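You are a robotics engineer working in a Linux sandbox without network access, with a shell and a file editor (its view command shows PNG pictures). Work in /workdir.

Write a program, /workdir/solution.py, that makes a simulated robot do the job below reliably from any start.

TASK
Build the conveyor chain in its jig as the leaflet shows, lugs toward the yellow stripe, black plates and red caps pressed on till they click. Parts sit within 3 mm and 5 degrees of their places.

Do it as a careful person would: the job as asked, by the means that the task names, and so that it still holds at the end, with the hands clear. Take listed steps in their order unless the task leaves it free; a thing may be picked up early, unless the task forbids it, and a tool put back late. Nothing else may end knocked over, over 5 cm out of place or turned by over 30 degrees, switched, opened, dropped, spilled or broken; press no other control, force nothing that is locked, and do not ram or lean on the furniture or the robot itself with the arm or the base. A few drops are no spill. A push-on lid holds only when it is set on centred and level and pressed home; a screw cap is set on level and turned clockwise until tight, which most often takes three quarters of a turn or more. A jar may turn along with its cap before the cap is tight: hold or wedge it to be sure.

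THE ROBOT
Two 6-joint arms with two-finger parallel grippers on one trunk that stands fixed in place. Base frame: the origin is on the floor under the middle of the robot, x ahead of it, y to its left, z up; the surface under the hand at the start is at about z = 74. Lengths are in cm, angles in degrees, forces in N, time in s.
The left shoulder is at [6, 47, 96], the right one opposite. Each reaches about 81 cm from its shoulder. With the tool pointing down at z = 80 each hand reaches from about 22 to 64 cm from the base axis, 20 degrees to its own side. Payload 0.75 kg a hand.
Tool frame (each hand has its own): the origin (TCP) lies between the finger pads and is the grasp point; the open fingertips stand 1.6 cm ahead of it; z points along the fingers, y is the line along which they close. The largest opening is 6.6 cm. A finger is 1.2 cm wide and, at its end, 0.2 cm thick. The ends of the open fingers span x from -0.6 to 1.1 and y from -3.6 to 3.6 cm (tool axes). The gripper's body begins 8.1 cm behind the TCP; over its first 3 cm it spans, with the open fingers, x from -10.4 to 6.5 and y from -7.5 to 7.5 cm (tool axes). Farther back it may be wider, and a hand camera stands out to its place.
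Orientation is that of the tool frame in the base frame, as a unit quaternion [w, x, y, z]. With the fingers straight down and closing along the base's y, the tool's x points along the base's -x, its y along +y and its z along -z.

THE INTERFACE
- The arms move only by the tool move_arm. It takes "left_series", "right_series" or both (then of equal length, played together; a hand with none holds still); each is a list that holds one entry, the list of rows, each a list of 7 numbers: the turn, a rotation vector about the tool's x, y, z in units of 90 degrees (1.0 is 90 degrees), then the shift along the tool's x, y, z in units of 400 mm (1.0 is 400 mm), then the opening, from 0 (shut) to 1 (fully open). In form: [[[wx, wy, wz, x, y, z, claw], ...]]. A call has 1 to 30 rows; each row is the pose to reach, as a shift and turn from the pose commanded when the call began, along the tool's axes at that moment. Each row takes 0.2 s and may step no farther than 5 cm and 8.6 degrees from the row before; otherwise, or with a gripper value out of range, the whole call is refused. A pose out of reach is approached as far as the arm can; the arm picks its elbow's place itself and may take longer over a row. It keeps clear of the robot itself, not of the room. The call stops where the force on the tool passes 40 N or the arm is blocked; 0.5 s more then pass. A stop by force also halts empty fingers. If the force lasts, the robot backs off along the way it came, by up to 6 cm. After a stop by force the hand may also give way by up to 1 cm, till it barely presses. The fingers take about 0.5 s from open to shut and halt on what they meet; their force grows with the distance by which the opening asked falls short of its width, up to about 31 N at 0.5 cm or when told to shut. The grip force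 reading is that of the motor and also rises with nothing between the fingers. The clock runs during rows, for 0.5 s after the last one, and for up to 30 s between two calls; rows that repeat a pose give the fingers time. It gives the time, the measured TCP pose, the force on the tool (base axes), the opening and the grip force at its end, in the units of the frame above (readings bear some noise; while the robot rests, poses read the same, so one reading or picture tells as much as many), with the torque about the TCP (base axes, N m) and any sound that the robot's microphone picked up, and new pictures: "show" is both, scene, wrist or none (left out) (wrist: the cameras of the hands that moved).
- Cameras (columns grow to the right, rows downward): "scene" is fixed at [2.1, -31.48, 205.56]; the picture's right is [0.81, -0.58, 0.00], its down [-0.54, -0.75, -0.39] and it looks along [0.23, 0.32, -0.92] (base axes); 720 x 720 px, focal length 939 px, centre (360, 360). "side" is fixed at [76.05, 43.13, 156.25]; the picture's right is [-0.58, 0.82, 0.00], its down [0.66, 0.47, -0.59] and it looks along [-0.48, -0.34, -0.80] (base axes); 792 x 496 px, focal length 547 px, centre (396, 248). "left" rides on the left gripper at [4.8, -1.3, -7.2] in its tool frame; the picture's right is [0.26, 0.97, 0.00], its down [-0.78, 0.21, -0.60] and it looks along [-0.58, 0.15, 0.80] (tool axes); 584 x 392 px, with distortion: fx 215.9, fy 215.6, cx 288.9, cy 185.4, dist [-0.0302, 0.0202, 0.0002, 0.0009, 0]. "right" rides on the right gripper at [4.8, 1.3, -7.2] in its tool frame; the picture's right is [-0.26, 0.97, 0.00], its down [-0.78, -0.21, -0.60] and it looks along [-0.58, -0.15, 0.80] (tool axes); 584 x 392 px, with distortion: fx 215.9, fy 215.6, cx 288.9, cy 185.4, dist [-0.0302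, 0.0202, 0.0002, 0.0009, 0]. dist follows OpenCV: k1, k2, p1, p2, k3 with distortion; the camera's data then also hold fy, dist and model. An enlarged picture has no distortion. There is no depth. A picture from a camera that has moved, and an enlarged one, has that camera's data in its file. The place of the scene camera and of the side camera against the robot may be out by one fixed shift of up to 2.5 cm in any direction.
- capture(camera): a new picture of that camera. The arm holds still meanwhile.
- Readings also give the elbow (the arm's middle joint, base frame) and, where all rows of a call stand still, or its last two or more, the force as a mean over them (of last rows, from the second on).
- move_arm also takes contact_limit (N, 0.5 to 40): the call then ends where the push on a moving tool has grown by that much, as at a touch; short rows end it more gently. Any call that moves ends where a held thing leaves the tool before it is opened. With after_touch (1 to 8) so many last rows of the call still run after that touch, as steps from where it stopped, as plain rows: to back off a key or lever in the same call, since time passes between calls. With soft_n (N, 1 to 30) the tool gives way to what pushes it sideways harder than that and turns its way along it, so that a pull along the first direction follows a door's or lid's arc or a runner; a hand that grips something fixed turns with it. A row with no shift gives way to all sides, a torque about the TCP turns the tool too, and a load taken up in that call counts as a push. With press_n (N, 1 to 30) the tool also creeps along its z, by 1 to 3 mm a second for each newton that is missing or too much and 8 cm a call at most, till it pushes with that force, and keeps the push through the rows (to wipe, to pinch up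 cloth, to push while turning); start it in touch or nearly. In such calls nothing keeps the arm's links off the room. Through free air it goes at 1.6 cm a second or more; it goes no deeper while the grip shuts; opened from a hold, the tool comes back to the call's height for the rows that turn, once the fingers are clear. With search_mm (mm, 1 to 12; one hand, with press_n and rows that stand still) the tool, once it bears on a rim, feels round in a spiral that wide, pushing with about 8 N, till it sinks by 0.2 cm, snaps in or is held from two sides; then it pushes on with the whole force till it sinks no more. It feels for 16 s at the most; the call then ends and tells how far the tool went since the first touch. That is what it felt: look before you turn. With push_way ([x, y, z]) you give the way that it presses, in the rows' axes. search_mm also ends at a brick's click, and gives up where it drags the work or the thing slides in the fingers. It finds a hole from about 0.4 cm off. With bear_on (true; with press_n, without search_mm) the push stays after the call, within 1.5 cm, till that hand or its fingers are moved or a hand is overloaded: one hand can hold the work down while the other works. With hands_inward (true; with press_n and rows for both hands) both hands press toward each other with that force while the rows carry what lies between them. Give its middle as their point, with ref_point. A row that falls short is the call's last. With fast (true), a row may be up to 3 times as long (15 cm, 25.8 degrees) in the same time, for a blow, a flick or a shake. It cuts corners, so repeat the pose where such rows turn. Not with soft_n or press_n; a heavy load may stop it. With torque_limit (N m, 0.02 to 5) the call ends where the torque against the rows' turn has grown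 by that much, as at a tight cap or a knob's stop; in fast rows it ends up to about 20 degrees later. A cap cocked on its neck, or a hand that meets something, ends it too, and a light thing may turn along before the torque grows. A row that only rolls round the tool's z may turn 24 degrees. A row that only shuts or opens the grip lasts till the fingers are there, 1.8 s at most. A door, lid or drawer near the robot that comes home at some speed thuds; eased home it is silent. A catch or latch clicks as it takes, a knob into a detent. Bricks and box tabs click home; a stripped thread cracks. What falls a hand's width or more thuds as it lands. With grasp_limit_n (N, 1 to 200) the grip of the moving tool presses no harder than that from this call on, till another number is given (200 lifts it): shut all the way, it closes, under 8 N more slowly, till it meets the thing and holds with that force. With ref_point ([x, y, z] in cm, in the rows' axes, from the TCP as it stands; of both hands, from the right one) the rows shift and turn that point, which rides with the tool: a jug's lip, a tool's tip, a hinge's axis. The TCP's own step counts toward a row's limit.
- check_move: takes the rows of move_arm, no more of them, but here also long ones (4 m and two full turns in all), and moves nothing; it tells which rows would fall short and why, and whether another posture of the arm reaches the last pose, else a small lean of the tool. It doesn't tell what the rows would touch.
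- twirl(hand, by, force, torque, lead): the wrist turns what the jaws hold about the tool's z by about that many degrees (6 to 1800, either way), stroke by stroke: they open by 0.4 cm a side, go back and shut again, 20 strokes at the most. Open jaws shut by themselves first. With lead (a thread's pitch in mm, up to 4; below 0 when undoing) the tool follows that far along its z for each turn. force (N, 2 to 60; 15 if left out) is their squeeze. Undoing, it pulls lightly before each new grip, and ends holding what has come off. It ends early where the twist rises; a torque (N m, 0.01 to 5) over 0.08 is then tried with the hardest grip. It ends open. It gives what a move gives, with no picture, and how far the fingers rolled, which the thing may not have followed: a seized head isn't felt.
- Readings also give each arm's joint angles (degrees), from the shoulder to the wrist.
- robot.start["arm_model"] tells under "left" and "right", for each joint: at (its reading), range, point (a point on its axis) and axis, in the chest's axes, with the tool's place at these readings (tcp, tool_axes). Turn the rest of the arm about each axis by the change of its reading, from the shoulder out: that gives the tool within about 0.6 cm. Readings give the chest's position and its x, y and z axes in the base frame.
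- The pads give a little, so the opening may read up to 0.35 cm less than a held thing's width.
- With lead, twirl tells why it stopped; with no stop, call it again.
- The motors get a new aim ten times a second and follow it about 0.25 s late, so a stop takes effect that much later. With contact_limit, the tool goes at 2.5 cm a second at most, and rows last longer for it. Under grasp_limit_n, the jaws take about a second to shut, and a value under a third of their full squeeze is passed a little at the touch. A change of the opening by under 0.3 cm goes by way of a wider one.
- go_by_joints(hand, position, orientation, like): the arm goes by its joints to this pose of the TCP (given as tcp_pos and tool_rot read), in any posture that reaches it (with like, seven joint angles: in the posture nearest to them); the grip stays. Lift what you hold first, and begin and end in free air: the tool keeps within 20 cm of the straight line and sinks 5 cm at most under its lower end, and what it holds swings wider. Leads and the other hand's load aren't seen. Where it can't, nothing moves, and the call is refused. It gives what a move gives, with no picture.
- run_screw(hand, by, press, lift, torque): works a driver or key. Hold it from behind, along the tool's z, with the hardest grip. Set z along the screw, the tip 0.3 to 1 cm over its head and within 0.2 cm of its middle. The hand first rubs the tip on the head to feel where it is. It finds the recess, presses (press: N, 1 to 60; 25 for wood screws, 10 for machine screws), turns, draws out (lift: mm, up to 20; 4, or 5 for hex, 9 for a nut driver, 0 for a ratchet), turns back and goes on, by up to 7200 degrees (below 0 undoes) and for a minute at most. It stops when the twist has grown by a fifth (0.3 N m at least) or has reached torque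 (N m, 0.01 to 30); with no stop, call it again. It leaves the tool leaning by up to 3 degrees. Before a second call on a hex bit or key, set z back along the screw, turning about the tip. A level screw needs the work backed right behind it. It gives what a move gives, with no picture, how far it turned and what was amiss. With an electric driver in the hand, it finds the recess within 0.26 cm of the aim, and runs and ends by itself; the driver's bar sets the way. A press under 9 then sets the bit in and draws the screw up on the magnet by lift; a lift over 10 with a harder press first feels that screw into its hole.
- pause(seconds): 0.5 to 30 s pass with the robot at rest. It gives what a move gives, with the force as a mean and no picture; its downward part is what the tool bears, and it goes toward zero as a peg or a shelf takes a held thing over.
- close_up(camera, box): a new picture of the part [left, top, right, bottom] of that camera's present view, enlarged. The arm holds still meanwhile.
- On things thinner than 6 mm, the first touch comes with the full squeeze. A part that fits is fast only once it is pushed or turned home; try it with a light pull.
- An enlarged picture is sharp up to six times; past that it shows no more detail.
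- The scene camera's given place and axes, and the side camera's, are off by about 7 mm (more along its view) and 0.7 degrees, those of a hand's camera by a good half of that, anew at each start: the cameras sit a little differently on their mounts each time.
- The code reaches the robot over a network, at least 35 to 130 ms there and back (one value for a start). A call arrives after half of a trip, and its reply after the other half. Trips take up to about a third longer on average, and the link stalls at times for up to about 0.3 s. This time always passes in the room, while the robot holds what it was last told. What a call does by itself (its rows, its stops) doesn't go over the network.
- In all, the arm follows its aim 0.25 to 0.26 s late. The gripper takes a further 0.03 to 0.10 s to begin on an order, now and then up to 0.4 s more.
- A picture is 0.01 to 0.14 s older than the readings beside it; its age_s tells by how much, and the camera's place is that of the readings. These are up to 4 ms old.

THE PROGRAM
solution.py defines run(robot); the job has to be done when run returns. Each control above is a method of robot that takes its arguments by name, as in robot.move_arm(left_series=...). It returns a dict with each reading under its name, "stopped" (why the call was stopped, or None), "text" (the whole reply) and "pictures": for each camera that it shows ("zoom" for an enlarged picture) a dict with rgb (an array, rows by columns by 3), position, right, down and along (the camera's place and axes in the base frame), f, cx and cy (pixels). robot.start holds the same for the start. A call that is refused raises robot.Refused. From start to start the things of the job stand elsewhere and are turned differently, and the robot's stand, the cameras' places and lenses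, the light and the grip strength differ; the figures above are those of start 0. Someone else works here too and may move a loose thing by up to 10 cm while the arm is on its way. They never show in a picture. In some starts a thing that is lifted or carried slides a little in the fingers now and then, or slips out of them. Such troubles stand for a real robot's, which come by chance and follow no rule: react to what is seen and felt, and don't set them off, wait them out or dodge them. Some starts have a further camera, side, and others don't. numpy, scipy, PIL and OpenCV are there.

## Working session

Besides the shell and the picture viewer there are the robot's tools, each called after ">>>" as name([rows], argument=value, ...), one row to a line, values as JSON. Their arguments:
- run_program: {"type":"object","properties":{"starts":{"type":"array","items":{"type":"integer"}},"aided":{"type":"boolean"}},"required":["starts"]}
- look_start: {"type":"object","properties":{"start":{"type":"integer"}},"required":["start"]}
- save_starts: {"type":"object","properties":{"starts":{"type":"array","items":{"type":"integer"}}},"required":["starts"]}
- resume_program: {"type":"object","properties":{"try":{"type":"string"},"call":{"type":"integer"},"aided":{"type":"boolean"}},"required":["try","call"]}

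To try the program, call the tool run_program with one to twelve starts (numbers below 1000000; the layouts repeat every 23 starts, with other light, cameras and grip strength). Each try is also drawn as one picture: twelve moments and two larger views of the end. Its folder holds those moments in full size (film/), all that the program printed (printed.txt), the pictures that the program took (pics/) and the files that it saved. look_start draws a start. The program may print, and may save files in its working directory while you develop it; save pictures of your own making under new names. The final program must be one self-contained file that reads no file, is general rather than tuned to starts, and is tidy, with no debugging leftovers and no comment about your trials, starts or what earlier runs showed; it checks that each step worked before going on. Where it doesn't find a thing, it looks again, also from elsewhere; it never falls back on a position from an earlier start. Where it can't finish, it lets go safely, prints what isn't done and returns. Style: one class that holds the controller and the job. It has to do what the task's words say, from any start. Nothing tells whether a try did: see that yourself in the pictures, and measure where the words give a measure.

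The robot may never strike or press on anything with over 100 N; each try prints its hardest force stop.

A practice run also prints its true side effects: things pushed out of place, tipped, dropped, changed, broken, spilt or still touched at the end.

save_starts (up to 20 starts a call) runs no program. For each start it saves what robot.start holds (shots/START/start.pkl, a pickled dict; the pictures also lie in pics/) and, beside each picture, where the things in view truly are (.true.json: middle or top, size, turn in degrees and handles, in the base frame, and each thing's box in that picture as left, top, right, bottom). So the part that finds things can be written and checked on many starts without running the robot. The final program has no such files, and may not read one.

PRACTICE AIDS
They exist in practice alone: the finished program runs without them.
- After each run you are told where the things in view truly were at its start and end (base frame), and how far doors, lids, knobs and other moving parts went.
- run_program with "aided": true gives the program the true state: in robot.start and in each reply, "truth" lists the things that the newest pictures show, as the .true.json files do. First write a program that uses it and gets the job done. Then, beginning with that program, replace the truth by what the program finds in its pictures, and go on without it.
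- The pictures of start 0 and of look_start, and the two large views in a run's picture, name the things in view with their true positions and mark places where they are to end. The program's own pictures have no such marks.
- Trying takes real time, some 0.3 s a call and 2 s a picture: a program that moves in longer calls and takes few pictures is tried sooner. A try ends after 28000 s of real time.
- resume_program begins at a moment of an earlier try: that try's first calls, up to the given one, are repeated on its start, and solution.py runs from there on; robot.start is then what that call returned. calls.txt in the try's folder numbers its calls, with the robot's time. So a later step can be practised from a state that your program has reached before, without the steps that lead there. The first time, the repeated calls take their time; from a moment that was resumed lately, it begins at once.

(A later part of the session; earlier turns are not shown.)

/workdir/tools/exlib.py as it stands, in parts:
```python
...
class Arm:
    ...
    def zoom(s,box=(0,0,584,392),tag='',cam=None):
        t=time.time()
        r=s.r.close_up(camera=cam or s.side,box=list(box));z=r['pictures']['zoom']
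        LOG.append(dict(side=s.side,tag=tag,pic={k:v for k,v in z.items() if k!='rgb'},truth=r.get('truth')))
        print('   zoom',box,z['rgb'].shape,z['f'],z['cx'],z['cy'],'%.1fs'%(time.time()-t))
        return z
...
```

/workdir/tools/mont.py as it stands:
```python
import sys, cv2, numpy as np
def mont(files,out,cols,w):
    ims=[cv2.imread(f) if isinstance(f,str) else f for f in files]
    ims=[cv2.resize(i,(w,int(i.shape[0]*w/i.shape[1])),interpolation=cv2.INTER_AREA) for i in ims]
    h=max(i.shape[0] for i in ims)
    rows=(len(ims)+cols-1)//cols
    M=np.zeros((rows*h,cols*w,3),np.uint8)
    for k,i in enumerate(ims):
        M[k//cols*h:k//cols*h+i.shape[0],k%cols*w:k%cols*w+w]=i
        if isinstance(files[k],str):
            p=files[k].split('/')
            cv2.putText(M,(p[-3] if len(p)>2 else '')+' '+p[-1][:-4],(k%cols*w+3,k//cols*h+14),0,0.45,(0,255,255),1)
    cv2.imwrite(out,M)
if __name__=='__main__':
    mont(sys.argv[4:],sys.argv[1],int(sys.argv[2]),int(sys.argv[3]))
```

```bash
cd /workdir; python3 - <<'E'
import sys;sys.path.insert(0,'tools')
from kin import *
import pickle
L=[l for l in pickle.load(open('runs/004_start0/log.pkl','rb')) if 'r' in l]
n=0
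for i,l in enumerate(L):
    e=np.array(l['r'][l['side']+'_tcp_pos'])-l['p']
    ex=[k for k in l['r'] if k not in L[0]['r'] and 'allow' not in k]
    if (np.linalg.norm(e)>2.5 and n<3) or l['r']['stopped'] or ex: n+=1;print(i,l['side'],l['p'].round(1),e.round(1),l['r'][l['side']+'_joint angles'],l['r']['stopped'],[(k,l['r'][k]) for k in ex])
E
P=runs/004_start0/pics; F=($(ls $P/*zoom.png)); python3 tools/mont.py tmp/a.jpg 3 584 ${F[@]:0:12}; echo ${F[@]:0:16} | sed 's#runs/004_start0/pics/##g'
```

```text
1 left [ 34.6  23.3 105.1] [0. 0. 0.] [39.5, 3.0, 0.0, 88.1, 0.1, 89.9, 39.3] None [('left_mean force', [-0.85, 0.55, -0.12]), ('right_mean force', [3.41, 0.97, 1.43])]
3 left [25.2 14.  84. ] [ 0.3 -0.3  0.5] [59.7, 17.5, 0.0, 110.3, -0.2, 51.8, 59.9] None [('left_mean force', [0.75, -0.81, 1.89]), ('right_mean force', [2.62, 0.81, 2.08])]
6 left [22.9 15.8 83.5] [ 0.4 -0.2  0.4] [66.3, 7.0, 0.0, 131.4, -22.5, 24.8, 45.5] None [('left_mean force', [0.41, -0.72, 2.13]), ('right_mean force', [1.68, 0.78, 1.52])]
9 left [30.8 30.2 82.2] [ 0.3 -0.3  0.4] [34.3, 7.7, 0.0, 130.2, -0.1, 41.1, 34.3] None [('left_mean force', [0.8, -0.7, 1.73]), ('right_mean force', [1.71, 0.6, 1.18])]
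12 left [27.8 30.2 81.7] [ 0.5 -0.2  0.4] [51.4, 0.8, 0.0, 148.5, -56.6, 24.0, 103.0] None [('left_mean force', [0.73, -0.92, 1.83]), ('right_mean force', [1.4, 0.39, 0.47])]
15 left [30.3 30.1 82.2] [ 0.2 -0.3  0.4] [35.0, 7.4, 0.0, 131.0, -0.1, 40.9, -55.1] None [('left_mean force', [0.77, -0.49, 1.97]), ('right_mean force', [0.98, 0.24, 0.57])]
18 left [28.  32.7 81.9] [ 0.4 -0.2  0.4] [46.6, -2.2, 0.0, 152.1, -58.7, 21.5, 100.8] None [('left_mean force', [0.16, -1.04, 1.46]), ('right_mean force', [0.77, 0.31, 0.19])]
21 left [36.1 17.3 80.9] [ 0.3 -0.3  0.5] [44.7, 27.3, 0.0, 101.0, -0.2, 51.4, 44.7] None [('left_mean force', [0.57, -0.61, 1.89]), ('right_mean force', [0.83, 0.36, 0.64])]
24 left [33.5 17.3 80.6] [ 0.3 -0.2  0.5] [57.2, 20.5, 0.0, 119.1, -41.4, 32.9, 91.3] None [('left_mean force', [0.28, -0.97, 1.82]), ('right_mean force', [0.64, 0.2, 0.38])]
27 left [31.2  5.8 79.7] [ 0.3 -0.2  0.3] [58.5, 37.9, 0.0, 84.3, -0.3, 57.5, 58.6] None [('left_mean force', [0.58, -0.56, 1.77]), ('right_mean force', [0.66, 0.07, 0.23])]
30 left [29.   5.8 79.6] [ 0.2 -0.2  0.5] [70.6, 32.9, 0.0, 98.4, -34.9, 45.2, 94.9] None [('left_mean force', [0.4, -1.02, 1.85]), ('right_mean force', [0.39, -0.02, 0.3])]
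33 left [45.3 32.8 82.6] [ 0.3 -0.2  0.4] [19.9, 24.3, 0.0, 102.3, 0.4, 52.7, 19.5] None [('left_mean force', [0.79, -0.31, 2.07]), ('right_mean force', [0.7, 0.34, -0.33])]
36 left [39.7 32.1 88.3] [-0.   0.  -0.4] [27.4, 4.8, 0.0, 122.4, -10.4, 40.4, 34.5] None [('left_mean force', [3.37, -1.36, -2.39]), ('right_mean force', [0.77, -0.21, -0.28])]
38 left [30. 20. 90.] [0.  0.2 0.1] [48.3, 7.7, 0.0, 112.0, -0.3, 60.2, -41.2] None [('left_mean force', [-2.53, 3.2, -0.47]), ('right_mean force', [0.27, 0.2, -0.21])]
39 left [30. 20. 90.] [0.  0.1 0.1] [48.4, 7.7, 0.0, 112.0, -0.4, 60.2, -41.2] None [('left_mean force', [-1.47, 1.97, -0.13]), ('right_mean force', [0.33, 0.31, -0.02])]
40 left [30. 20. 90.] [-0.   0.1  0.1] [48.4, 7.8, 0.0, 111.9, -0.2, 60.2, -41.2] None [('left_mean force', [-1.04, 1.17, 0.36]), ('right_mean force', [0.34, 0.1, -0.05])]
41 left [30. 20. 90.] [0.  0.1 0.1] [48.4, 7.8, 0.0, 111.9, -0.4, 60.2, -41.1] None [('left_mean force', [-1.04, 1.55, 0.16]), ('right_mean force', [0.27, 0.14, 0.05])]
42 left [30. 20. 90.] [-0.   0.1  0.1] [48.5, 7.8, 0.0, 111.9, -0.2, 60.1, -41.1] None [('left_mean force', [-0.31, 0.19, 0.59]), ('right_mean force', [0.41, 0.05, -0.13])]
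44 left [38.6  5.5 88.6] [0.1 0.2 0. ] [51.8, 39.2, 0.0, 64.2, -0.4, 76.9, 3.6] None [('left_mean force', [-4.29, 5.75, -0.35]), ('right_mean force', [-0.09, 0.02, 0.5])]
46 left [43.1 37.6 96.5] [-0.2  0.  -0.5] [1.4, 5.5, 0.0, 106.3, 26.9, 69.0, -95.1] None [('left_mean force', [0.31, -0.46, -1.89]), ('right_mean force', [0.05, 0.6, 0.19])]
48 left [36.1 38.8 99.4] [ 0.3 -0.  -0.1] [15.0, -6.6, 0.0, 110.6, 0.4, 76.2, -74.8] None [('left_mean force', [5.07, -0.62, 0.19]), ('right_mean force', [0.13, 0.28, -0.08])]
50 left [44.3 -6.3 98.2] [-1.9 10.6  0.3] [49.6, 54.4, 0.0, 16.3, -0.3, 109.4, 68.3] None [('left hand out of reach, approached as far as the arm can', 'row 10 (row 10: the arm is stretched; short by 1.4 cm and 8.0 degrees)')]
51 left [44.4  6.4 95.2] [-0.3 -0.9  2.9] [47.5, 56.4, 0.0, 13.3, -0.2, 110.6, 43.7] None [('left hand out of reach, approached as far as the arm can', 'row 4 (row 4: the arm is stretched; short by 0.8 cm and 8.0 degrees)')]
52 left [44.4 19.1 92.2] [-9.1 -4.6  2.1] [48.0, 18.7, 0.0, 87.3, -0.2, 74.9, -4.6] None [('left_mean force', [4.77, -5.03, 0.11]), ('right_mean force', [0.19, 0.37, 0.27])]
54 left [22.7 -1.8 97.4] [12.5  0.4  0.3] [59.4, 56.2, 0.0, 14.5, -1.4, 109.4, 58.9] None [('left hand out of reach, approached as far as the arm can', 'row 1 (row 1: the arm is stretched; short by 0.8 cm and 3.0 degrees)')]
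55 left [30.4  4.7 99.7] [ 5.9 -5.6 -2.2] [57.7, 55.8, 0.0, 15.6, 0.2, 108.5, 50.4] None [('left hand out of reach, approached as far as the arm can', 'row 2 (row 2: the arm is stretched; short by 1.1 cm and 7.0 degrees)')]
56 left [ 38.   11.2 102. ] [-0.6 -2.1 -3.2] [50.1, 28.9, 0.0, 62.3, 0.5, 89.9, 38.8] None [('left_mean force', [5.87, -6.97, 1.15]), ('right_mean force', [-0.15, -0.12, 0.27])]
58 left [39.8 24.5 97.6] [-10.2  -4.4  -2.5] [49.4, -6.3, 0.0, 120.3, -1.7, 49.1, 7.0] None [('left_mean force', [3.14, -3.89, -0.02]), ('right_mean force', [-0.08, 0.05, -0.27])]
60 left [25.5 28.1 95.4] [ -8.7 -14.7  -2.1] [72.0, 3.6, 0.0, 110.6, 0.4, 65.6, 53.7] None [('left_mean force', [-1.44, 3.53, 0.14]), ('right_mean force', [0.15, 0.03, 0.12])]
62 left [ 34.6  36.5 101.1] [-16.7 -11.   -2.7] [71.8, -33.2, 0.0, 138.0, -16.2, 56.3, 41.3] None [('left_mean force', [3.01, -7.39, 0.11]), ('right_mean force', [0.08, 0.01, 0.27]), ('the left upper arm leant on something, up to 33 N', ''), ('hardest press of base, trunk or arm so far', '33 N')]
63 left [35.7 22.3 98.7] [-7.7 -6.3 -2.1] [54.4, 6.5, 0.0, 100.2, 0.3, 73.1, 46.2] None [('the left upper arm leant on something, up to 34 N', ''), ('hardest press of base, trunk or arm so far', '34 N')]
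64 left [36.9  8.1 96.3] [ 1.7 -2.  -2.1] [51.3, 35.8, 0.0, 59.3, 0.6, 84.9, 44.5] None [('left_mean force', [-4.71, 5.81, -1.54]), ('right_mean force', [-0.01, 0.21, 0.21]), ('hardest press of base, trunk or arm so far', '34 N')]
65 left [34.5 22.3 93.8] [-7.1 -7.4 -2.6] [56.1, 11.6, 0.0, 104.3, 0.5, 64.9, 48.1] None [('hardest press of base, trunk or arm so far', '34 N')]
66 left [32.2 36.5 91.2] [-16.1 -12.7  -2.2] [81.7, -18.4, 0.0, 148.3, -32.2, 38.7, 76.7] None [('left_mean force', [0.49, -3.55, -0.49]), ('right_mean force', [-0.07, 0.3, -0.32]), ('hardest press of base, trunk or arm so far', '34 N')]
67 left [28.2 35.1 95.1] [-14.2 -14.8  -2.1] [73.5, -9.5, 0.0, 126.5, -0.2, 62.4, 65.6] None [('hardest press of base, trunk or arm so far', '34 N')]
68 left [24.2 33.6 99. ] [-12.  -17.   -2.1] [78.5, -6.7, 0.0, 115.3, 0.1, 71.0, 56.0] None [('left_mean force', [-0.8, 3.76, -1.14]), ('right_mean force', [0.49, 0.08, -0.15]), ('hardest press of base, trunk or arm so far', '34 N')]
69 left [34.5 14.3 95.9] [-1.9 -5.1 -2.2] [54.8, 22.9, 0.0, 81.9, 0.3, 75.1, 47.1] None [('hardest press of base, trunk or arm so far', '34 N')]
70 left [44.8 -5.1 92.7] [ 0.4  9.5 -1.1] [47.5, 61.5, 0.0, 16.1, -0.3, 104.2, 119.6] None [('left hand out of reach, approached as far as the arm can', 'row 11 (row 11: the arm is stretched; short by 0.8 cm and 4.0 degrees)'), ('hardest press of base, trunk or arm so far', '34 N')]
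71 left [39.2 13.4 92. ] [ 2.8 10.1 -2. ] [32.2, 20.6, 0.0, 93.1, 2.1, 67.8, -25.7] None [('hardest press of base, trunk or arm so far', '34 N')]
72 left [33.7 31.8 91.2] [ 5.3 10.6 -2. ] [6.7, 5.4, 0.0, 117.2, 2.2, 59.5, -84.2] None [('left_mean force', [5.52, -0.37, -0.99]), ('right_mean force', [0.25, -0.33, 0.05]), ('hardest press of base, trunk or arm so far', '34 N')]
73 left [33.1 16.9 90.2] [ 3.  11.1 -1.3] [31.1, 8.7, 0.0, 113.2, 2.5, 58.9, -27.9] None [('hardest press of base, trunk or arm so far', '34 N')]
74 left [32.5  1.9 89.3] [ 1.3 11.3 -0.9] [53.1, 18.6, 0.0, 100.1, -6.8, 55.1, 54.3] None [('left_mean force', [-3.34, 4.18, 0.04]), ('right_mean force', [0.01, 0.25, -0.13]), ('hardest press of base, trunk or arm so far', '34 N')]
75 left [31.1 13.8 90. ] [ 3.  11.  -1.5] [37.3, 9.4, 0.0, 113.1, 2.1, 58.1, -21.3] None [('hardest press of base, trunk or arm so far', '34 N')]
76 left [29.8 25.6 90.8] [ 4.4 11.1 -1.7] [18.7, -0.3, 0.0, 124.7, 2.5, 57.3, -42.7] None [('left_mean force', [4.48, -1.83, -0.88]), ('right_mean force', [-0.21, -0.05, 0.18]), ('hardest press of base, trunk or arm so far', '34 N')]
77 left [30.6 11.4 93.8] [ 2.5 11.4 -1.2] [40.4, 6.1, 0.0, 108.7, 2.4, 65.3, -18.1] None [('hardest press of base, trunk or arm so far', '34 N')]
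78 left [31.5 -2.7 96.8] [ 1.  11.6 -0.8] [56.7, 21.9, 0.0, 79.0, -3.6, 78.5, 84.0] None [('left_mean force', [-3.38, 5.15, -1.33]), ('right_mean force', [-0.04, 0.02, 0.32]), ('hardest press of base, trunk or arm so far', '34 N')]
79 left [32.5 18.5 95.9] [ 3.8 11.  -1.7] [29.0, 3.2, 0.0, 109.2, 2.0, 68.7, -28.8] None [('hardest press of base, trunk or arm so far', '34 N')]
80 left [33.4 39.7 95. ] [ 6.2 10.4 -2. ] [-6.6, 2.5, 0.0, 112.5, 2.1, 66.9, -92.7] None [('left_mean force', [-4.51, -0.47, -0.72]), ('right_mean force', [0.07, 0.08, 0.12]), ('hardest press of base, trunk or arm so far', '34 N')]
81 left [35.8 40.7 98.1] [ 6.3 10.2 -2.2] [-7.3, 5.0, 0.0, 103.4, 2.0, 73.7, -65.8] None [('hardest press of base, trunk or arm so far', '34 N')]
82 left [ 38.1  41.8 101.3] [ 6.5 10.1 -2.3] [-19.4, 13.2, 0.0, 90.5, 24.4, 88.2, -114.5] None [('left_mean force', [-4.97, -1.79, -1.5]), ('right_mean force', [0.16, 0.41, 0.03]), ('hardest press of base, trunk or arm so far', '34 N')]
83 left [39.9 29.3 98.3] [ 4.8  9.9 -1.8] [10.2, 9.9, 0.0, 95.8, 2.5, 75.6, -48.2] None [('hardest press of base, trunk or arm so far', '34 N')]
84 left [41.7 16.9 95.4] [ 3.1  9.9 -1.5] [26.6, 18.8, 0.0, 87.9, 2.1, 74.1, -63.0] None [('left_mean force', [-5.09, 1.65, -0.74]), ('right_mean force', [0.07, -0.09, 0.21]), ('hardest press of base, trunk or arm so far', '34 N')]
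85 left [37.2 22.8 96.7] [ 4.3 10.2 -2. ] [20.4, 8.9, 0.0, 100.8, 2.0, 71.9, -38.2] None [('hardest press of base, trunk or arm so far', '34 N')]
86 left [32.8 28.7 98. ] [ 5.  10.9 -1.9] [-0.8, -6.9, 0.0, 120.9, 26.1, 62.4, -80.9] None [('left_mean force', [5.05, 0.21, 0.41]), ('right_mean force', [-0.27, -0.18, 0.23]), ('hardest press of base, trunk or arm so far', '34 N')]
87 left [28.9 28.6 99.5] [ 4.9 11.5 -2.2] [12.4, -10.0, 0.0, 118.1, 2.3, 73.7, -45.5] None [('hardest press of base, trunk or arm so far', '34 N')]
88 left [ 25.   28.5 101. ] [ 5.3 12.  -1.6] [13.4, -17.9, 0.0, 121.4, 2.0, 77.7, -41.4] None [('left_mean force', [4.06, -0.76, 0.56]), ('right_mean force', [-0.09, -0.03, -0.13]), ('hardest press of base, trunk or arm so far', '34 N')]
89 left [ 23.7  31.8 101.4] [ 5.8 12.  -1.7] [5.8, -21.0, 0.0, 123.5, 2.1, 78.6, -51.8] None [('hardest press of base, trunk or arm so far', '34 N')]
90 left [ 22.4  35.2 101.7] [ 6.1 12.3 -1.7] [-23.9, -28.5, 0.0, 132.3, 26.6, 75.6, -86.6] None [('left_mean force', [3.67, 1.39, 0.98]), ('right_mean force', [-0.34, -0.04, 0.07]), ('hardest press of base, trunk or arm so far', '34 N')]
91 left [ 24.1  37.9 101.1] [ 6.1 12.  -1.8] [-8.6, -19.1, 0.0, 122.8, 2.3, 77.9, -66.5] None [('hardest press of base, trunk or arm so far', '34 N')]
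92 left [ 25.9  40.6 100.5] [ 6.3 11.4 -2. ] [-12.2, -13.9, 0.0, 119.7, 1.7, 76.4, -80.0] None [('left_mean force', [-3.51, -0.92, -0.97]), ('right_mean force', [-0.04, 0.13, 0.06]), ('hardest press of base, trunk or arm so far', '34 N')]
93 left [30.2 22.1 99.8] [ 3.8 11.6 -1.4] [24.0, -6.5, 0.0, 112.3, 2.1, 75.4, -34.2] None [('hardest press of base, trunk or arm so far', '34 N')]
94 left [34.5  3.6 99.2] [ 1.8 11.1 -1. ] [45.9, 17.4, 0.0, 81.6, 2.0, 81.2, 38.3] None [('left_mean force', [-4.13, 3.73, -1.41]), ('right_mean force', [-0.25, -0.24, 0.23]), ('hardest press of base, trunk or arm so far', '34 N')]
95 left [ 25.  45. 105.] [ 7.1 11.7 -2.2] [-21.6, -13.3, 0.0, 110.6, 1.5, 84.9, -28.9] None [('hardest press of base, trunk or arm so far', '34 N')]
96 right [ 25. -45. 105.] [-0.1 -0.  -0.1] [4.9, -32.7, 0.0, 121.9, 0.9, 90.3, 4.9] None [('left_mean force', [-3.78, -1.58, -2.42]), ('right_mean force', [0.2, 0.03, -0.26]), ('hardest press of base, trunk or arm so far', '34 N')]
97 right [ 36.2 -24.1  88. ] [-0.3 -0.   0.2] [37.1, 12.3, 0.0, 109.6, 0.6, 58.2, 36.8] None [('hardest press of base, trunk or arm so far', '34 N')]
98 right [ 36.2 -24.1  83.4] [0.2 0.3 0.5] [37.1, 17.5, 0.0, 111.6, 0.6, 50.1, 36.8] None [('left_mean force', [-2.45, -1.28, -1.67]), ('right_mean force', [0.67, 0.52, 1.67]), ('hardest press of base, trunk or arm so far', '34 N')]
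99 right [ 36.2 -24.1  88. ] [-0.4 -0.1 -0.8] [37.1, 13.7, 0.0, 109.9, 0.6, 57.4, 36.8] None [('hardest press of base, trunk or arm so far', '34 N')]
100 right [ 33.2 -24.1  88. ] [ 0.1  0.1 -0.2] [50.4, 2.6, 0.0, 128.6, -31.9, 37.4, 74.9] None [('hardest press of base, trunk or arm so far', '34 N')]
101 right [ 33.2 -24.1  82.9] [0.2 0.2 0.6] [50.6, 9.1, 0.0, 131.6, -42.7, 28.9, 87.3] None [('left_mean force', [-2.05, -1.18, -1.15]), ('right_mean force', [0.38, 0.61, 1.81]), ('hardest press of base, trunk or arm so far', '34 N')]
102 right [ 33.2 -24.1  88. ] [-0.1 -0.2 -0.5] [50.6, 2.5, 0.0, 129.5, -33.1, 36.7, 75.5] None [('hardest press of base, trunk or arm so far', '34 N')]
103 right [ 35.3 -26.4  88. ] [-0.3  0.2  0.1] [26.6, 3.3, 0.0, 125.5, 24.9, 41.3, -71.0] None [('hardest press of base, trunk or arm so far', '34 N')]
104 right [ 35.3 -26.4  83.1] [0.1 0.4 0.5] [26.5, 10.2, 0.0, 127.5, 31.1, 33.0, -78.8] None [('left_mean force', [-1.31, -0.85, -0.52]), ('right_mean force', [0.65, 0.52, 2.04]), ('hardest press of base, trunk or arm so far', '34 N')]
105 right [ 30. -38.  88.] [-0.2  0.2 -0.4] [20.6, -6.9, 0.0, 135.9, 1.0, 51.2, 59.6] None [('hardest press of base, trunk or arm so far', '34 N')]
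106 right [ 30. -38.  88.] [-0.2  0.2 -0.3] [20.6, -6.9, 0.0, 135.9, 1.0, 51.3, 59.7] None [('left_mean force', [-1.35, -0.69, -0.27]), ('right_mean force', [0.76, 0.26, -3.24]), ('hardest press of base, trunk or arm so far', '34 N')]
107 right [ 30. -38.  88.] [-0.1  0.1 -0.3] [20.6, -7.1, 0.0, 135.9, 0.7, 51.3, 59.8] None [('left_mean force', [-0.96, -0.52, -0.34]), ('right_mean force', [1.84, 0.54, -3.09]), ('hardest press of base, trunk or arm so far', '34 N')]
108 right [ 30. -38.  88.] [-0.2  0.1 -0.2] [20.6, -7.1, 0.0, 135.9, 0.7, 51.4, 59.8] None [('left_mean force', [-1.06, -0.3, -0.45]), ('right_mean force', [0.77, -0.02, -2.76]), ('hardest press of base, trunk or arm so far', '34 N')]
109 right [ 30. -38.  88.] [-0.2  0.1 -0.2] [20.6, -7.1, 0.0, 135.8, 0.7, 51.5, 59.8] None [('left_mean force', [-0.93, -0.8, -0.42]), ('right_mean force', [0.29, -0.03, -2.51]), ('hardest press of base, trunk or arm so far', '34 N')]
110 right [ 30. -38.  88.] [-0.1  0.2 -0.2] [20.6, -7.1, 0.0, 135.8, 0.7, 51.5, 59.8] None [('left_mean force', [-0.87, -0.67, -0.17]), ('right_mean force', [0.57, -0.05, -1.84]), ('hardest press of base, trunk or arm so far', '34 N')]
111 right [ 29.5 -28.5  91.1] [-0.2 -0.1  0.1] [38.2, -4.3, 0.0, 124.7, 0.3, 59.3, -11.4] None [('hardest press of base, trunk or arm so far', '34 N')]
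112 right [ 28.9 -18.9  94.2] [-0.1 -0.2  0.1] [50.5, 3.9, 0.0, 108.1, 0.2, 67.4, -16.0] None [('left_mean force', [-0.64, -0.39, -0.09]), ('right_mean force', [-2.54, -2.89, -0.73]), ('hardest press of base, trunk or arm so far', '34 N')]
113 right [ 26.  -23.8  95.4] [ 0.2  0.3 -0.2] [49.3, -5.5, 0.0, 117.4, 0.2, 67.8, -1.2] None [('hardest press of base, trunk or arm so far', '34 N')]
114 right [ 23.1 -28.6  96.6] [-0.   0.1  0. ] [46.5, -33.8, 0.0, 142.3, 1.6, 46.4, -3.4] None [('left_mean force', [-0.66, 0.04, -0.29]), ('right_mean force', [1.62, 2.27, 1.18]), ('hardest press of base, trunk or arm so far', '34 N')]
115 right [ 31.9 -10.7  97.6] [-0.  -0.3  0.1] [54.3, 17.5, 0.0, 82.4, 0.0, 79.8, 4.2] None [('hardest press of base, trunk or arm so far', '34 N')]
116 right [40.7  7.2 98.6] [-3.5 -7.4 -0.8] [56.3, 55.5, 0.0, 15.7, -0.1, 109.6, 78.1] None [('right hand out of reach, approached as far as the arm can', 'row 10 (row 10: the arm is stretched; short by 0.7 cm and 4.0 degrees)'), ('hardest press of base, trunk or arm so far', '34 N')]
117 right [43.4  5.9 99.2] [-6.1 -6.  -0.7] [56.3, 55.7, 0.0, 13.7, -0.1, 110.2, 67.0] None [('right hand out of reach, approached as far as the arm can', 'row 2 (row 2: the arm is stretched; short by 0.3 cm and 4.0 degrees)'), ('hardest press of base, trunk or arm so far', '34 N')]
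118 right [46.2  4.7 99.8] [-8.8 -7.6 -2.1] [54.6, 42.6, 0.0, 40.5, -0.1, 98.0, -65.2] None [('left_mean force', [-0.45, -0.71, -0.15]), ('right_mean force', [7.77, 11.39, 2.78]), ('hardest press of base, trunk or arm so far', '34 N')]
119 right [ 38.6  -4.4 100.7] [-12.6   3.4  -1.9] [66.6, 30.8, 0.0, 59.2, -0.1, 90.8, 77.2] None [('hardest press of base, trunk or arm so far', '34 N')]
120 right [ 31.  -13.5 101.5] [-16.9  14.5  -2.2] [80.7, 27.5, 0.0, 63.6, -0.5, 90.1, 84.9] None [('left_mean force', [-0.33, -0.56, -0.03]), ('right_mean force', [0.67, 4.56, -1.51]), ('hardest press of base, trunk or arm so far', '34 N')]
121 right [ 29.8  -8.8 101. ] [-12.2  13.   -1. ] [77.4, 36.6, 0.0, 46.9, -0.5, 96.4, 87.5] None [('hardest press of base, trunk or arm so far', '34 N')]
122 right [ 28.7  -4.1 100.4] [-8.8 10.6 -0.4] [77.0, 53.3, 0.0, 15.7, -4.7, 111.8, 104.8] None [('right hand out of reach, approached as far as the arm can', 'row 3 (row 3: the arm is stretched; short by 0.6 cm and 3.0 degrees)'), ('hardest press of base, trunk or arm so far', '34 N')]
123 right [27.  -5.3 98.3] [-9.1 12.4 -2.1] [77.0, 47.1, 0.0, 35.0, 1.7, 98.9, 77.9] None [('hardest press of base, trunk or arm so far', '34 N')]
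124 right [25.2 -6.4 96.2] [-9.3 14.1 -2. ] [79.0, 46.6, 0.0, 39.8, 1.7, 94.4, 100.8] None [('left_mean force', [0.08, -0.25, 0.0]), ('right_mean force', [2.94, 13.68, 1.21]), ('hardest press of base, trunk or arm so far', '34 N')]
125 right [ 34.1 -13.2  94.1] [-17.9   9.9  -1.6] [76.0, 21.3, 0.0, 86.7, 1.9, 72.5, 76.0] None [('hardest press of base, trunk or arm so far', '34 N')]
126 right [ 43.1 -20.   92. ] [-26.3   5.4  -1.2] [79.3, -5.8, 0.0, 130.8, -21.4, 38.0, 54.9] None [('left_mean force', [-0.43, -0.47, -0.01]), ('right_mean force', [1.17, 4.56, -0.63]), ('hardest press of base, trunk or arm so far', '34 N')]
127 right [ 43.2 -21.7  96.7] [-27.7   5.6  -1.1] [72.0, -3.6, 0.0, 114.5, 1.6, 68.4, 71.3] None [('hardest press of base, trunk or arm so far', '34 N')]
128 right [ 43.3 -23.3 101.4] [-28.7   6.   -1.7] [72.8, -7.7, 0.0, 110.9, 1.9, 77.4, 33.6] None [('left_mean force', [-0.19, -0.04, 0.34]), ('right_mean force', [0.64, 0.82, -3.14]), ('hardest press of base, trunk or arm so far', '34 N')]
129 right [ 39.8 -22.5 100.7] [-26.9   8.2  -1. ] [76.9, -3.6, 0.0, 106.5, 1.9, 76.7, 76.7] None [('hardest press of base, trunk or arm so far', '34 N')]
130 right [ 36.4 -21.7  99.9] [-25.   10.9  -0.5] [90.1, -2.2, 0.0, 107.2, -16.8, 68.6, 76.9] None [('left_mean force', [-0.24, -0.29, 0.1]), ('right_mean force', [0.18, 0.41, 2.51]), ('hardest press of base, trunk or arm so far', '34 N')]
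131 right [ 34.5 -29.6  94.2] [-30.3  15.5  -0.2] [92.4, -1.9, 0.0, 115.9, 1.3, 64.3, 92.0] None [('hardest press of base, trunk or arm so far', '34 N')]
132 right [ 32.6 -37.5  88.6] [-36.   20.   -0.2] [107.3, 0.1, 0.0, 125.9, 0.9, 52.0, 74.6] None [('left_mean force', [-0.68, 0.05, 0.12]), ('right_mean force', [0.24, 0.32, 2.87]), ('hardest press of base, trunk or arm so far', '34 N')]
133 right [ 32.7 -35.5  88.4] [-34.6  18.7  -0.6] [104.1, 1.7, 0.0, 125.4, 1.2, 51.7, 103.2] None [('hardest press of base, trunk or arm so far', '34 N')]
134 right [ 32.8 -33.5  88.1] [-33.1  18.5  -0.3] [115.7, 4.8, 0.0, 125.5, -30.8, 53.3, 113.5] None [('left_mean force', [-0.19, -0.07, -0.07]), ('right_mean force', [0.09, 0.7, 1.26]), ('hardest press of base, trunk or arm so far', '34 N')]
135 right [ 28.4 -29.1  90. ] [-28.   19.7  -0.5] [98.0, 10.8, 0.0, 108.9, 1.0, 58.7, 97.5] None [('hardest press of base, trunk or arm so far', '34 N')]
136 right [ 24.  -24.6  91.8] [-23.   21.4  -0.4] [95.8, 19.6, 0.0, 91.7, 1.5, 67.5, 85.3] None [('left_mean force', [-0.05, -0.03, 0.08]), ('right_mean force', [0.37, -4.34, -0.48]), ('hardest press of base, trunk or arm so far', '34 N')]
137 right [ 35.3 -11.5  96. ] [-16.9   8.   -1. ] [73.3, 19.9, 0.0, 84.0, 1.8, 75.4, 73.1] None [('hardest press of base, trunk or arm so far', '34 N')]
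138 right [ 46.5   1.7 100.1] [-10.8  -5.3  -1.5] [54.8, 36.9, 0.0, 49.0, 2.1, 94.5, -54.4] None [('left_mean force', [0.01, -0.16, 0.17]), ('right_mean force', [-5.17, -7.46, -2.55]), ('hardest press of base, trunk or arm so far', '34 N')]
139 right [39.2 -5.9 97.5] [-13.9   3.2  -2. ] [65.5, 27.1, 0.0, 71.7, 2.2, 82.2, 65.3] None [('hardest press of base, trunk or arm so far', '34 N')]
140 right [ 31.9 -13.5  94.8] [-17.3  11.6  -1.6] [78.4, 22.9, 0.0, 82.7, 2.0, 74.8, 61.6] None [('left_mean force', [-0.16, 0.05, 0.24]), ('right_mean force', [1.45, 8.03, -0.15]), ('hardest press of base, trunk or arm so far', '34 N')]
141 right [ 37.  -10.5  93.3] [-16.9   6.6  -1.4] [71.0, 22.7, 0.0, 85.7, 2.0, 71.9, 70.3] None [('hardest press of base, trunk or arm so far', '34 N')]
142 right [42.2 -7.4 91.8] [-16.6   1.5  -2. ] [64.5, 20.5, 0.0, 93.8, -0.1, 59.7, 18.8] None [('left_mean force', [-0.11, -0.18, 0.12]), ('right_mean force', [3.24, 6.7, -1.23]), ('hardest press of base, trunk or arm so far', '34 N')]
143 right [ 43.5 -12.5  92.3] [-20.8   2.5  -1.7] [64.7, 15.3, 0.0, 100.0, 2.2, 65.1, 63.3] None [('hardest press of base, trunk or arm so far', '34 N')]
144 right [ 44.9 -17.5  92.8] [-25.    3.   -1.6] [65.6, 5.8, 0.0, 112.1, 2.3, 62.5, 7.8] None [('left_mean force', [0.21, -0.24, 0.28]), ('right_mean force', [2.69, 5.48, -0.24]), ('hardest press of base, trunk or arm so far', '34 N')]
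145 right [37.6 -9.3 96.6] [-16.1   5.5  -1. ] [69.4, 21.3, 0.0, 80.7, 2.1, 77.7, 69.1] None [('hardest press of base, trunk or arm so far', '34 N')]
146 right [ 30.2  -1.1 100.3] [-7.1  7.5 -1.6] [72.7, 55.1, 0.0, 14.5, -1.4, 110.6, 96.9] None [('right hand out of reach, approached as far as the arm can', 'row 4 (row 4: the arm is stretched; short by 1.0 cm and 2.0 degrees)'), ('hardest press of base, trunk or arm so far', '34 N')]
147 right [ 34.8 -20.5 100.6] [-22.9  10.7  -1.6] [80.0, 4.5, 0.0, 97.9, 2.1, 77.6, 77.8] None [('hardest press of base, trunk or arm so far', '34 N')]
148 right [ 39.4 -39.9 101. ] [-38.9  13.5  -1. ] [103.8, -27.9, 0.0, 128.3, 1.3, 77.9, 60.7] None [('left_mean force', [-0.17, -0.06, -0.18]), ('right_mean force', [-0.85, 2.97, 0.12]), ('hardest press of base, trunk or arm so far', '34 N')]
149 right [ 41.9 -22.1  95.5] [-26.9   5.4  -1.4] [72.2, -3.6, 0.0, 117.8, 2.3, 65.6, 68.9] None [('hardest press of base, trunk or arm so far', '34 N')]
150 right [44.4 -4.4 90. ] [-14.8  -2.   -1.6] [58.8, 25.3, 0.0, 88.8, 2.8, 62.0, -4.4] None [('left_mean force', [-0.18, 0.01, 0.24]), ('right_mean force', [-2.61, -4.74, -0.02]), ('hardest press of base, trunk or arm so far', '34 N')]
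151 right [42.5 -2.4 91.8] [-12.4  -1.4  -1.6] [60.0, 31.4, 0.0, 74.9, 2.3, 73.9, 57.3] None [('hardest press of base, trunk or arm so far', '34 N')]
152 right [40.6 -0.4 93.5] [-10.2  -0.6  -1.5] [61.2, 36.3, 0.0, 62.7, 2.5, 81.3, 42.0] None [('left_mean force', [-0.29, -0.04, 0.02]), ('right_mean force', [-3.64, -6.79, -0.98]), ('hardest press of base, trunk or arm so far', '34 N')]
153 right [ 38.6 -10.6  92.1] [-17.2   4.4  -2. ] [68.2, 20.7, 0.0, 92.6, 2.5, 67.2, 64.9] None [('hardest press of base, trunk or arm so far', '34 N')]
154 right [ 36.6 -20.9  90.7] [-24.2   9.4  -1.4] [90.8, 2.7, 0.0, 124.5, -29.6, 44.1, 82.4] None [('left_mean force', [-0.15, 0.24, -0.29]), ('right_mean force', [-0.6, 5.03, -1.28]), ('hardest press of base, trunk or arm so far', '34 N')]
155 right [36.1 -8.7 96.2] [-14.8   5.3  -1.4] [69.8, 22.1, 0.0, 80.9, 2.2, 76.6, 67.1] None [('hardest press of base, trunk or arm so far', '34 N')]
156 right [ 35.6   3.6 101.7] [-6.9  0.5 -2.9] [65.2, 54.9, 0.0, 14.8, 2.5, 111.1, 112.8] None [('right hand out of reach, approached as far as the arm can', 'row 7 (row 7: the arm is stretched; short by 0.4 cm and 1.0 degrees)'), ('hardest press of base, trunk or arm so far', '34 N')]
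157 right [ 28.9 -13.5 101.7] [-16.1   8.7  -2.5] [79.9, 14.1, 0.0, 84.5, 2.1, 81.6, 69.5] None [('hardest press of base, trunk or arm so far', '34 N')]
158 right [ 22.2 -30.6 101.7] [-25.5  16.9  -1.9] [119.2, -1.1, 0.0, 106.7, -24.3, 77.7, 104.1] None [('left_mean force', [-0.04, 0.08, 0.28]), ('right_mean force', [-2.56, 4.87, -0.26]), ('hardest press of base, trunk or arm so far', '34 N')]
159 right [ 26.2 -16.   99.6] [-16.9  10.6  -1.8] [84.8, 11.9, 0.0, 90.4, 1.4, 76.6, 73.8] None [('hardest press of base, trunk or arm so far', '34 N')]
160 right [30.3 -1.4 97.4] [-8.8  4.8 -2. ] [72.1, 36.7, 0.0, 55.4, 2.1, 87.5, 99.4] None [('left_mean force', [-0.16, -0.21, 0.39]), ('right_mean force', [-2.2, -7.1, -1.63]), ('hardest press of base, trunk or arm so far', '34 N')]
161 right [ 33.7 -11.7  99.4] [-16.1   5.3  -2.8] [73.1, 14.3, 0.0, 89.2, 2.3, 76.9, 62.5] None [('hardest press of base, trunk or arm so far', '34 N')]
162 right [ 37.  -22.1 101.5] [-23.5   5.5  -2.4] [83.5, -13.9, 0.0, 119.9, -13.0, 64.0, 58.6] None [('left_mean force', [0.08, 0.09, -0.1]), ('right_mean force', [0.45, 4.25, 1.15]), ('hardest press of base, trunk or arm so far', '34 N')]
163 right [ 25. -45. 105.] [-34.7  18.   -2. ] [128.3, -20.3, 0.0, 116.4, -0.2, 82.5, 167.7] None [('hardest press of base, trunk or arm so far', '34 N')]
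006_zoom.png 011_zoom.png 015_zoom.png 020_zoom.png 025_zoom.png 030_zoom.png 035_zoom.png 039_zoom.png 044_zoom.png 049_zoom.png 054_zoom.png 058_zoom.png 062_zoom.png 064_zoom.png 066_zoom.png 069_zoom.png
```

View /workdir/tmp/a.jpg

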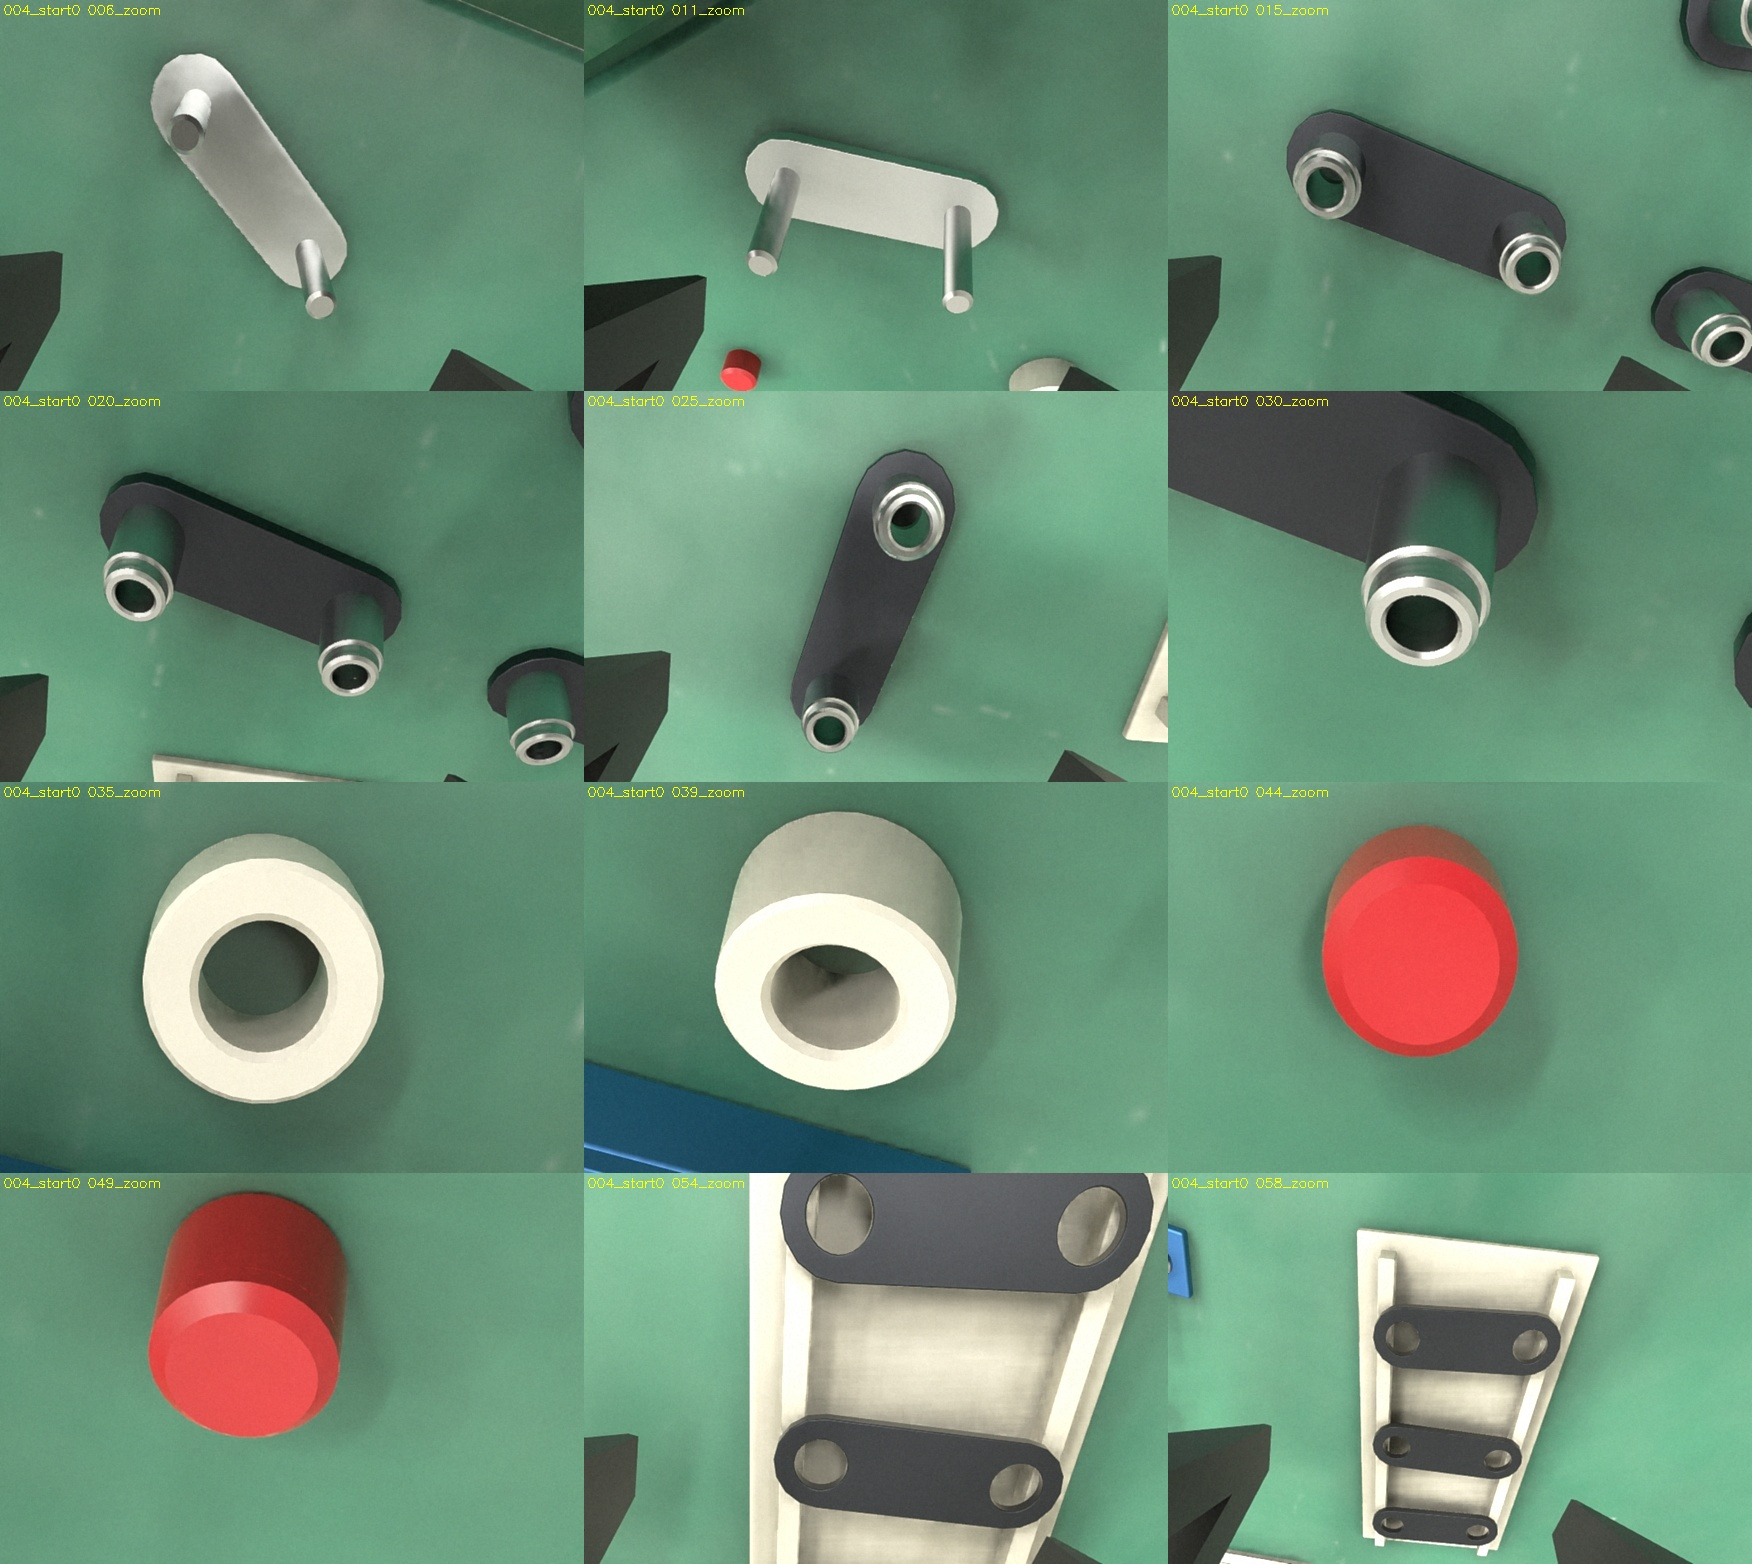

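```bash
cd /workdir
python3 - <<'E'
import sys;sys.path.insert(0,'tools')
from mont import *
import pickle,glob
L=[l for l in pickle.load(open('runs/004_start0/log.pkl','rb')) if 'pic' in l]
F=sorted(glob.glob('runs/004_start0/pics/*zoom.png'))
print(len(L),len(F),[(i,l['tag']) for i,l in enumerate(L) if l['tag']!='jig'])
mont([F[i] for i in (42,43,44,12,14,15,17,20,77)],'tmp/a.jpg',3,560)
E
```

```text
79 79 [(0, 'pin'), (1, 'pin'), (2, 'bush'), (3, 'bush'), (4, 'bush'), (5, 'bushend'), (6, 'roller'), (7, 'roller'), (8, 'cap'), (9, 'cap'), (10, 'plate'), (11, 'tray'), (12, 'finger'), (13, 'finger'), (14, 'finger'), (15, 'finger'), (42, 'lug'), (43, 'lug'), (44, 'lug'), (45, 'finger'), (46, 'finger'), (47, 'finger'), (48, 'finger'), (77, 'leaf'), (78, 'leaf')]
```

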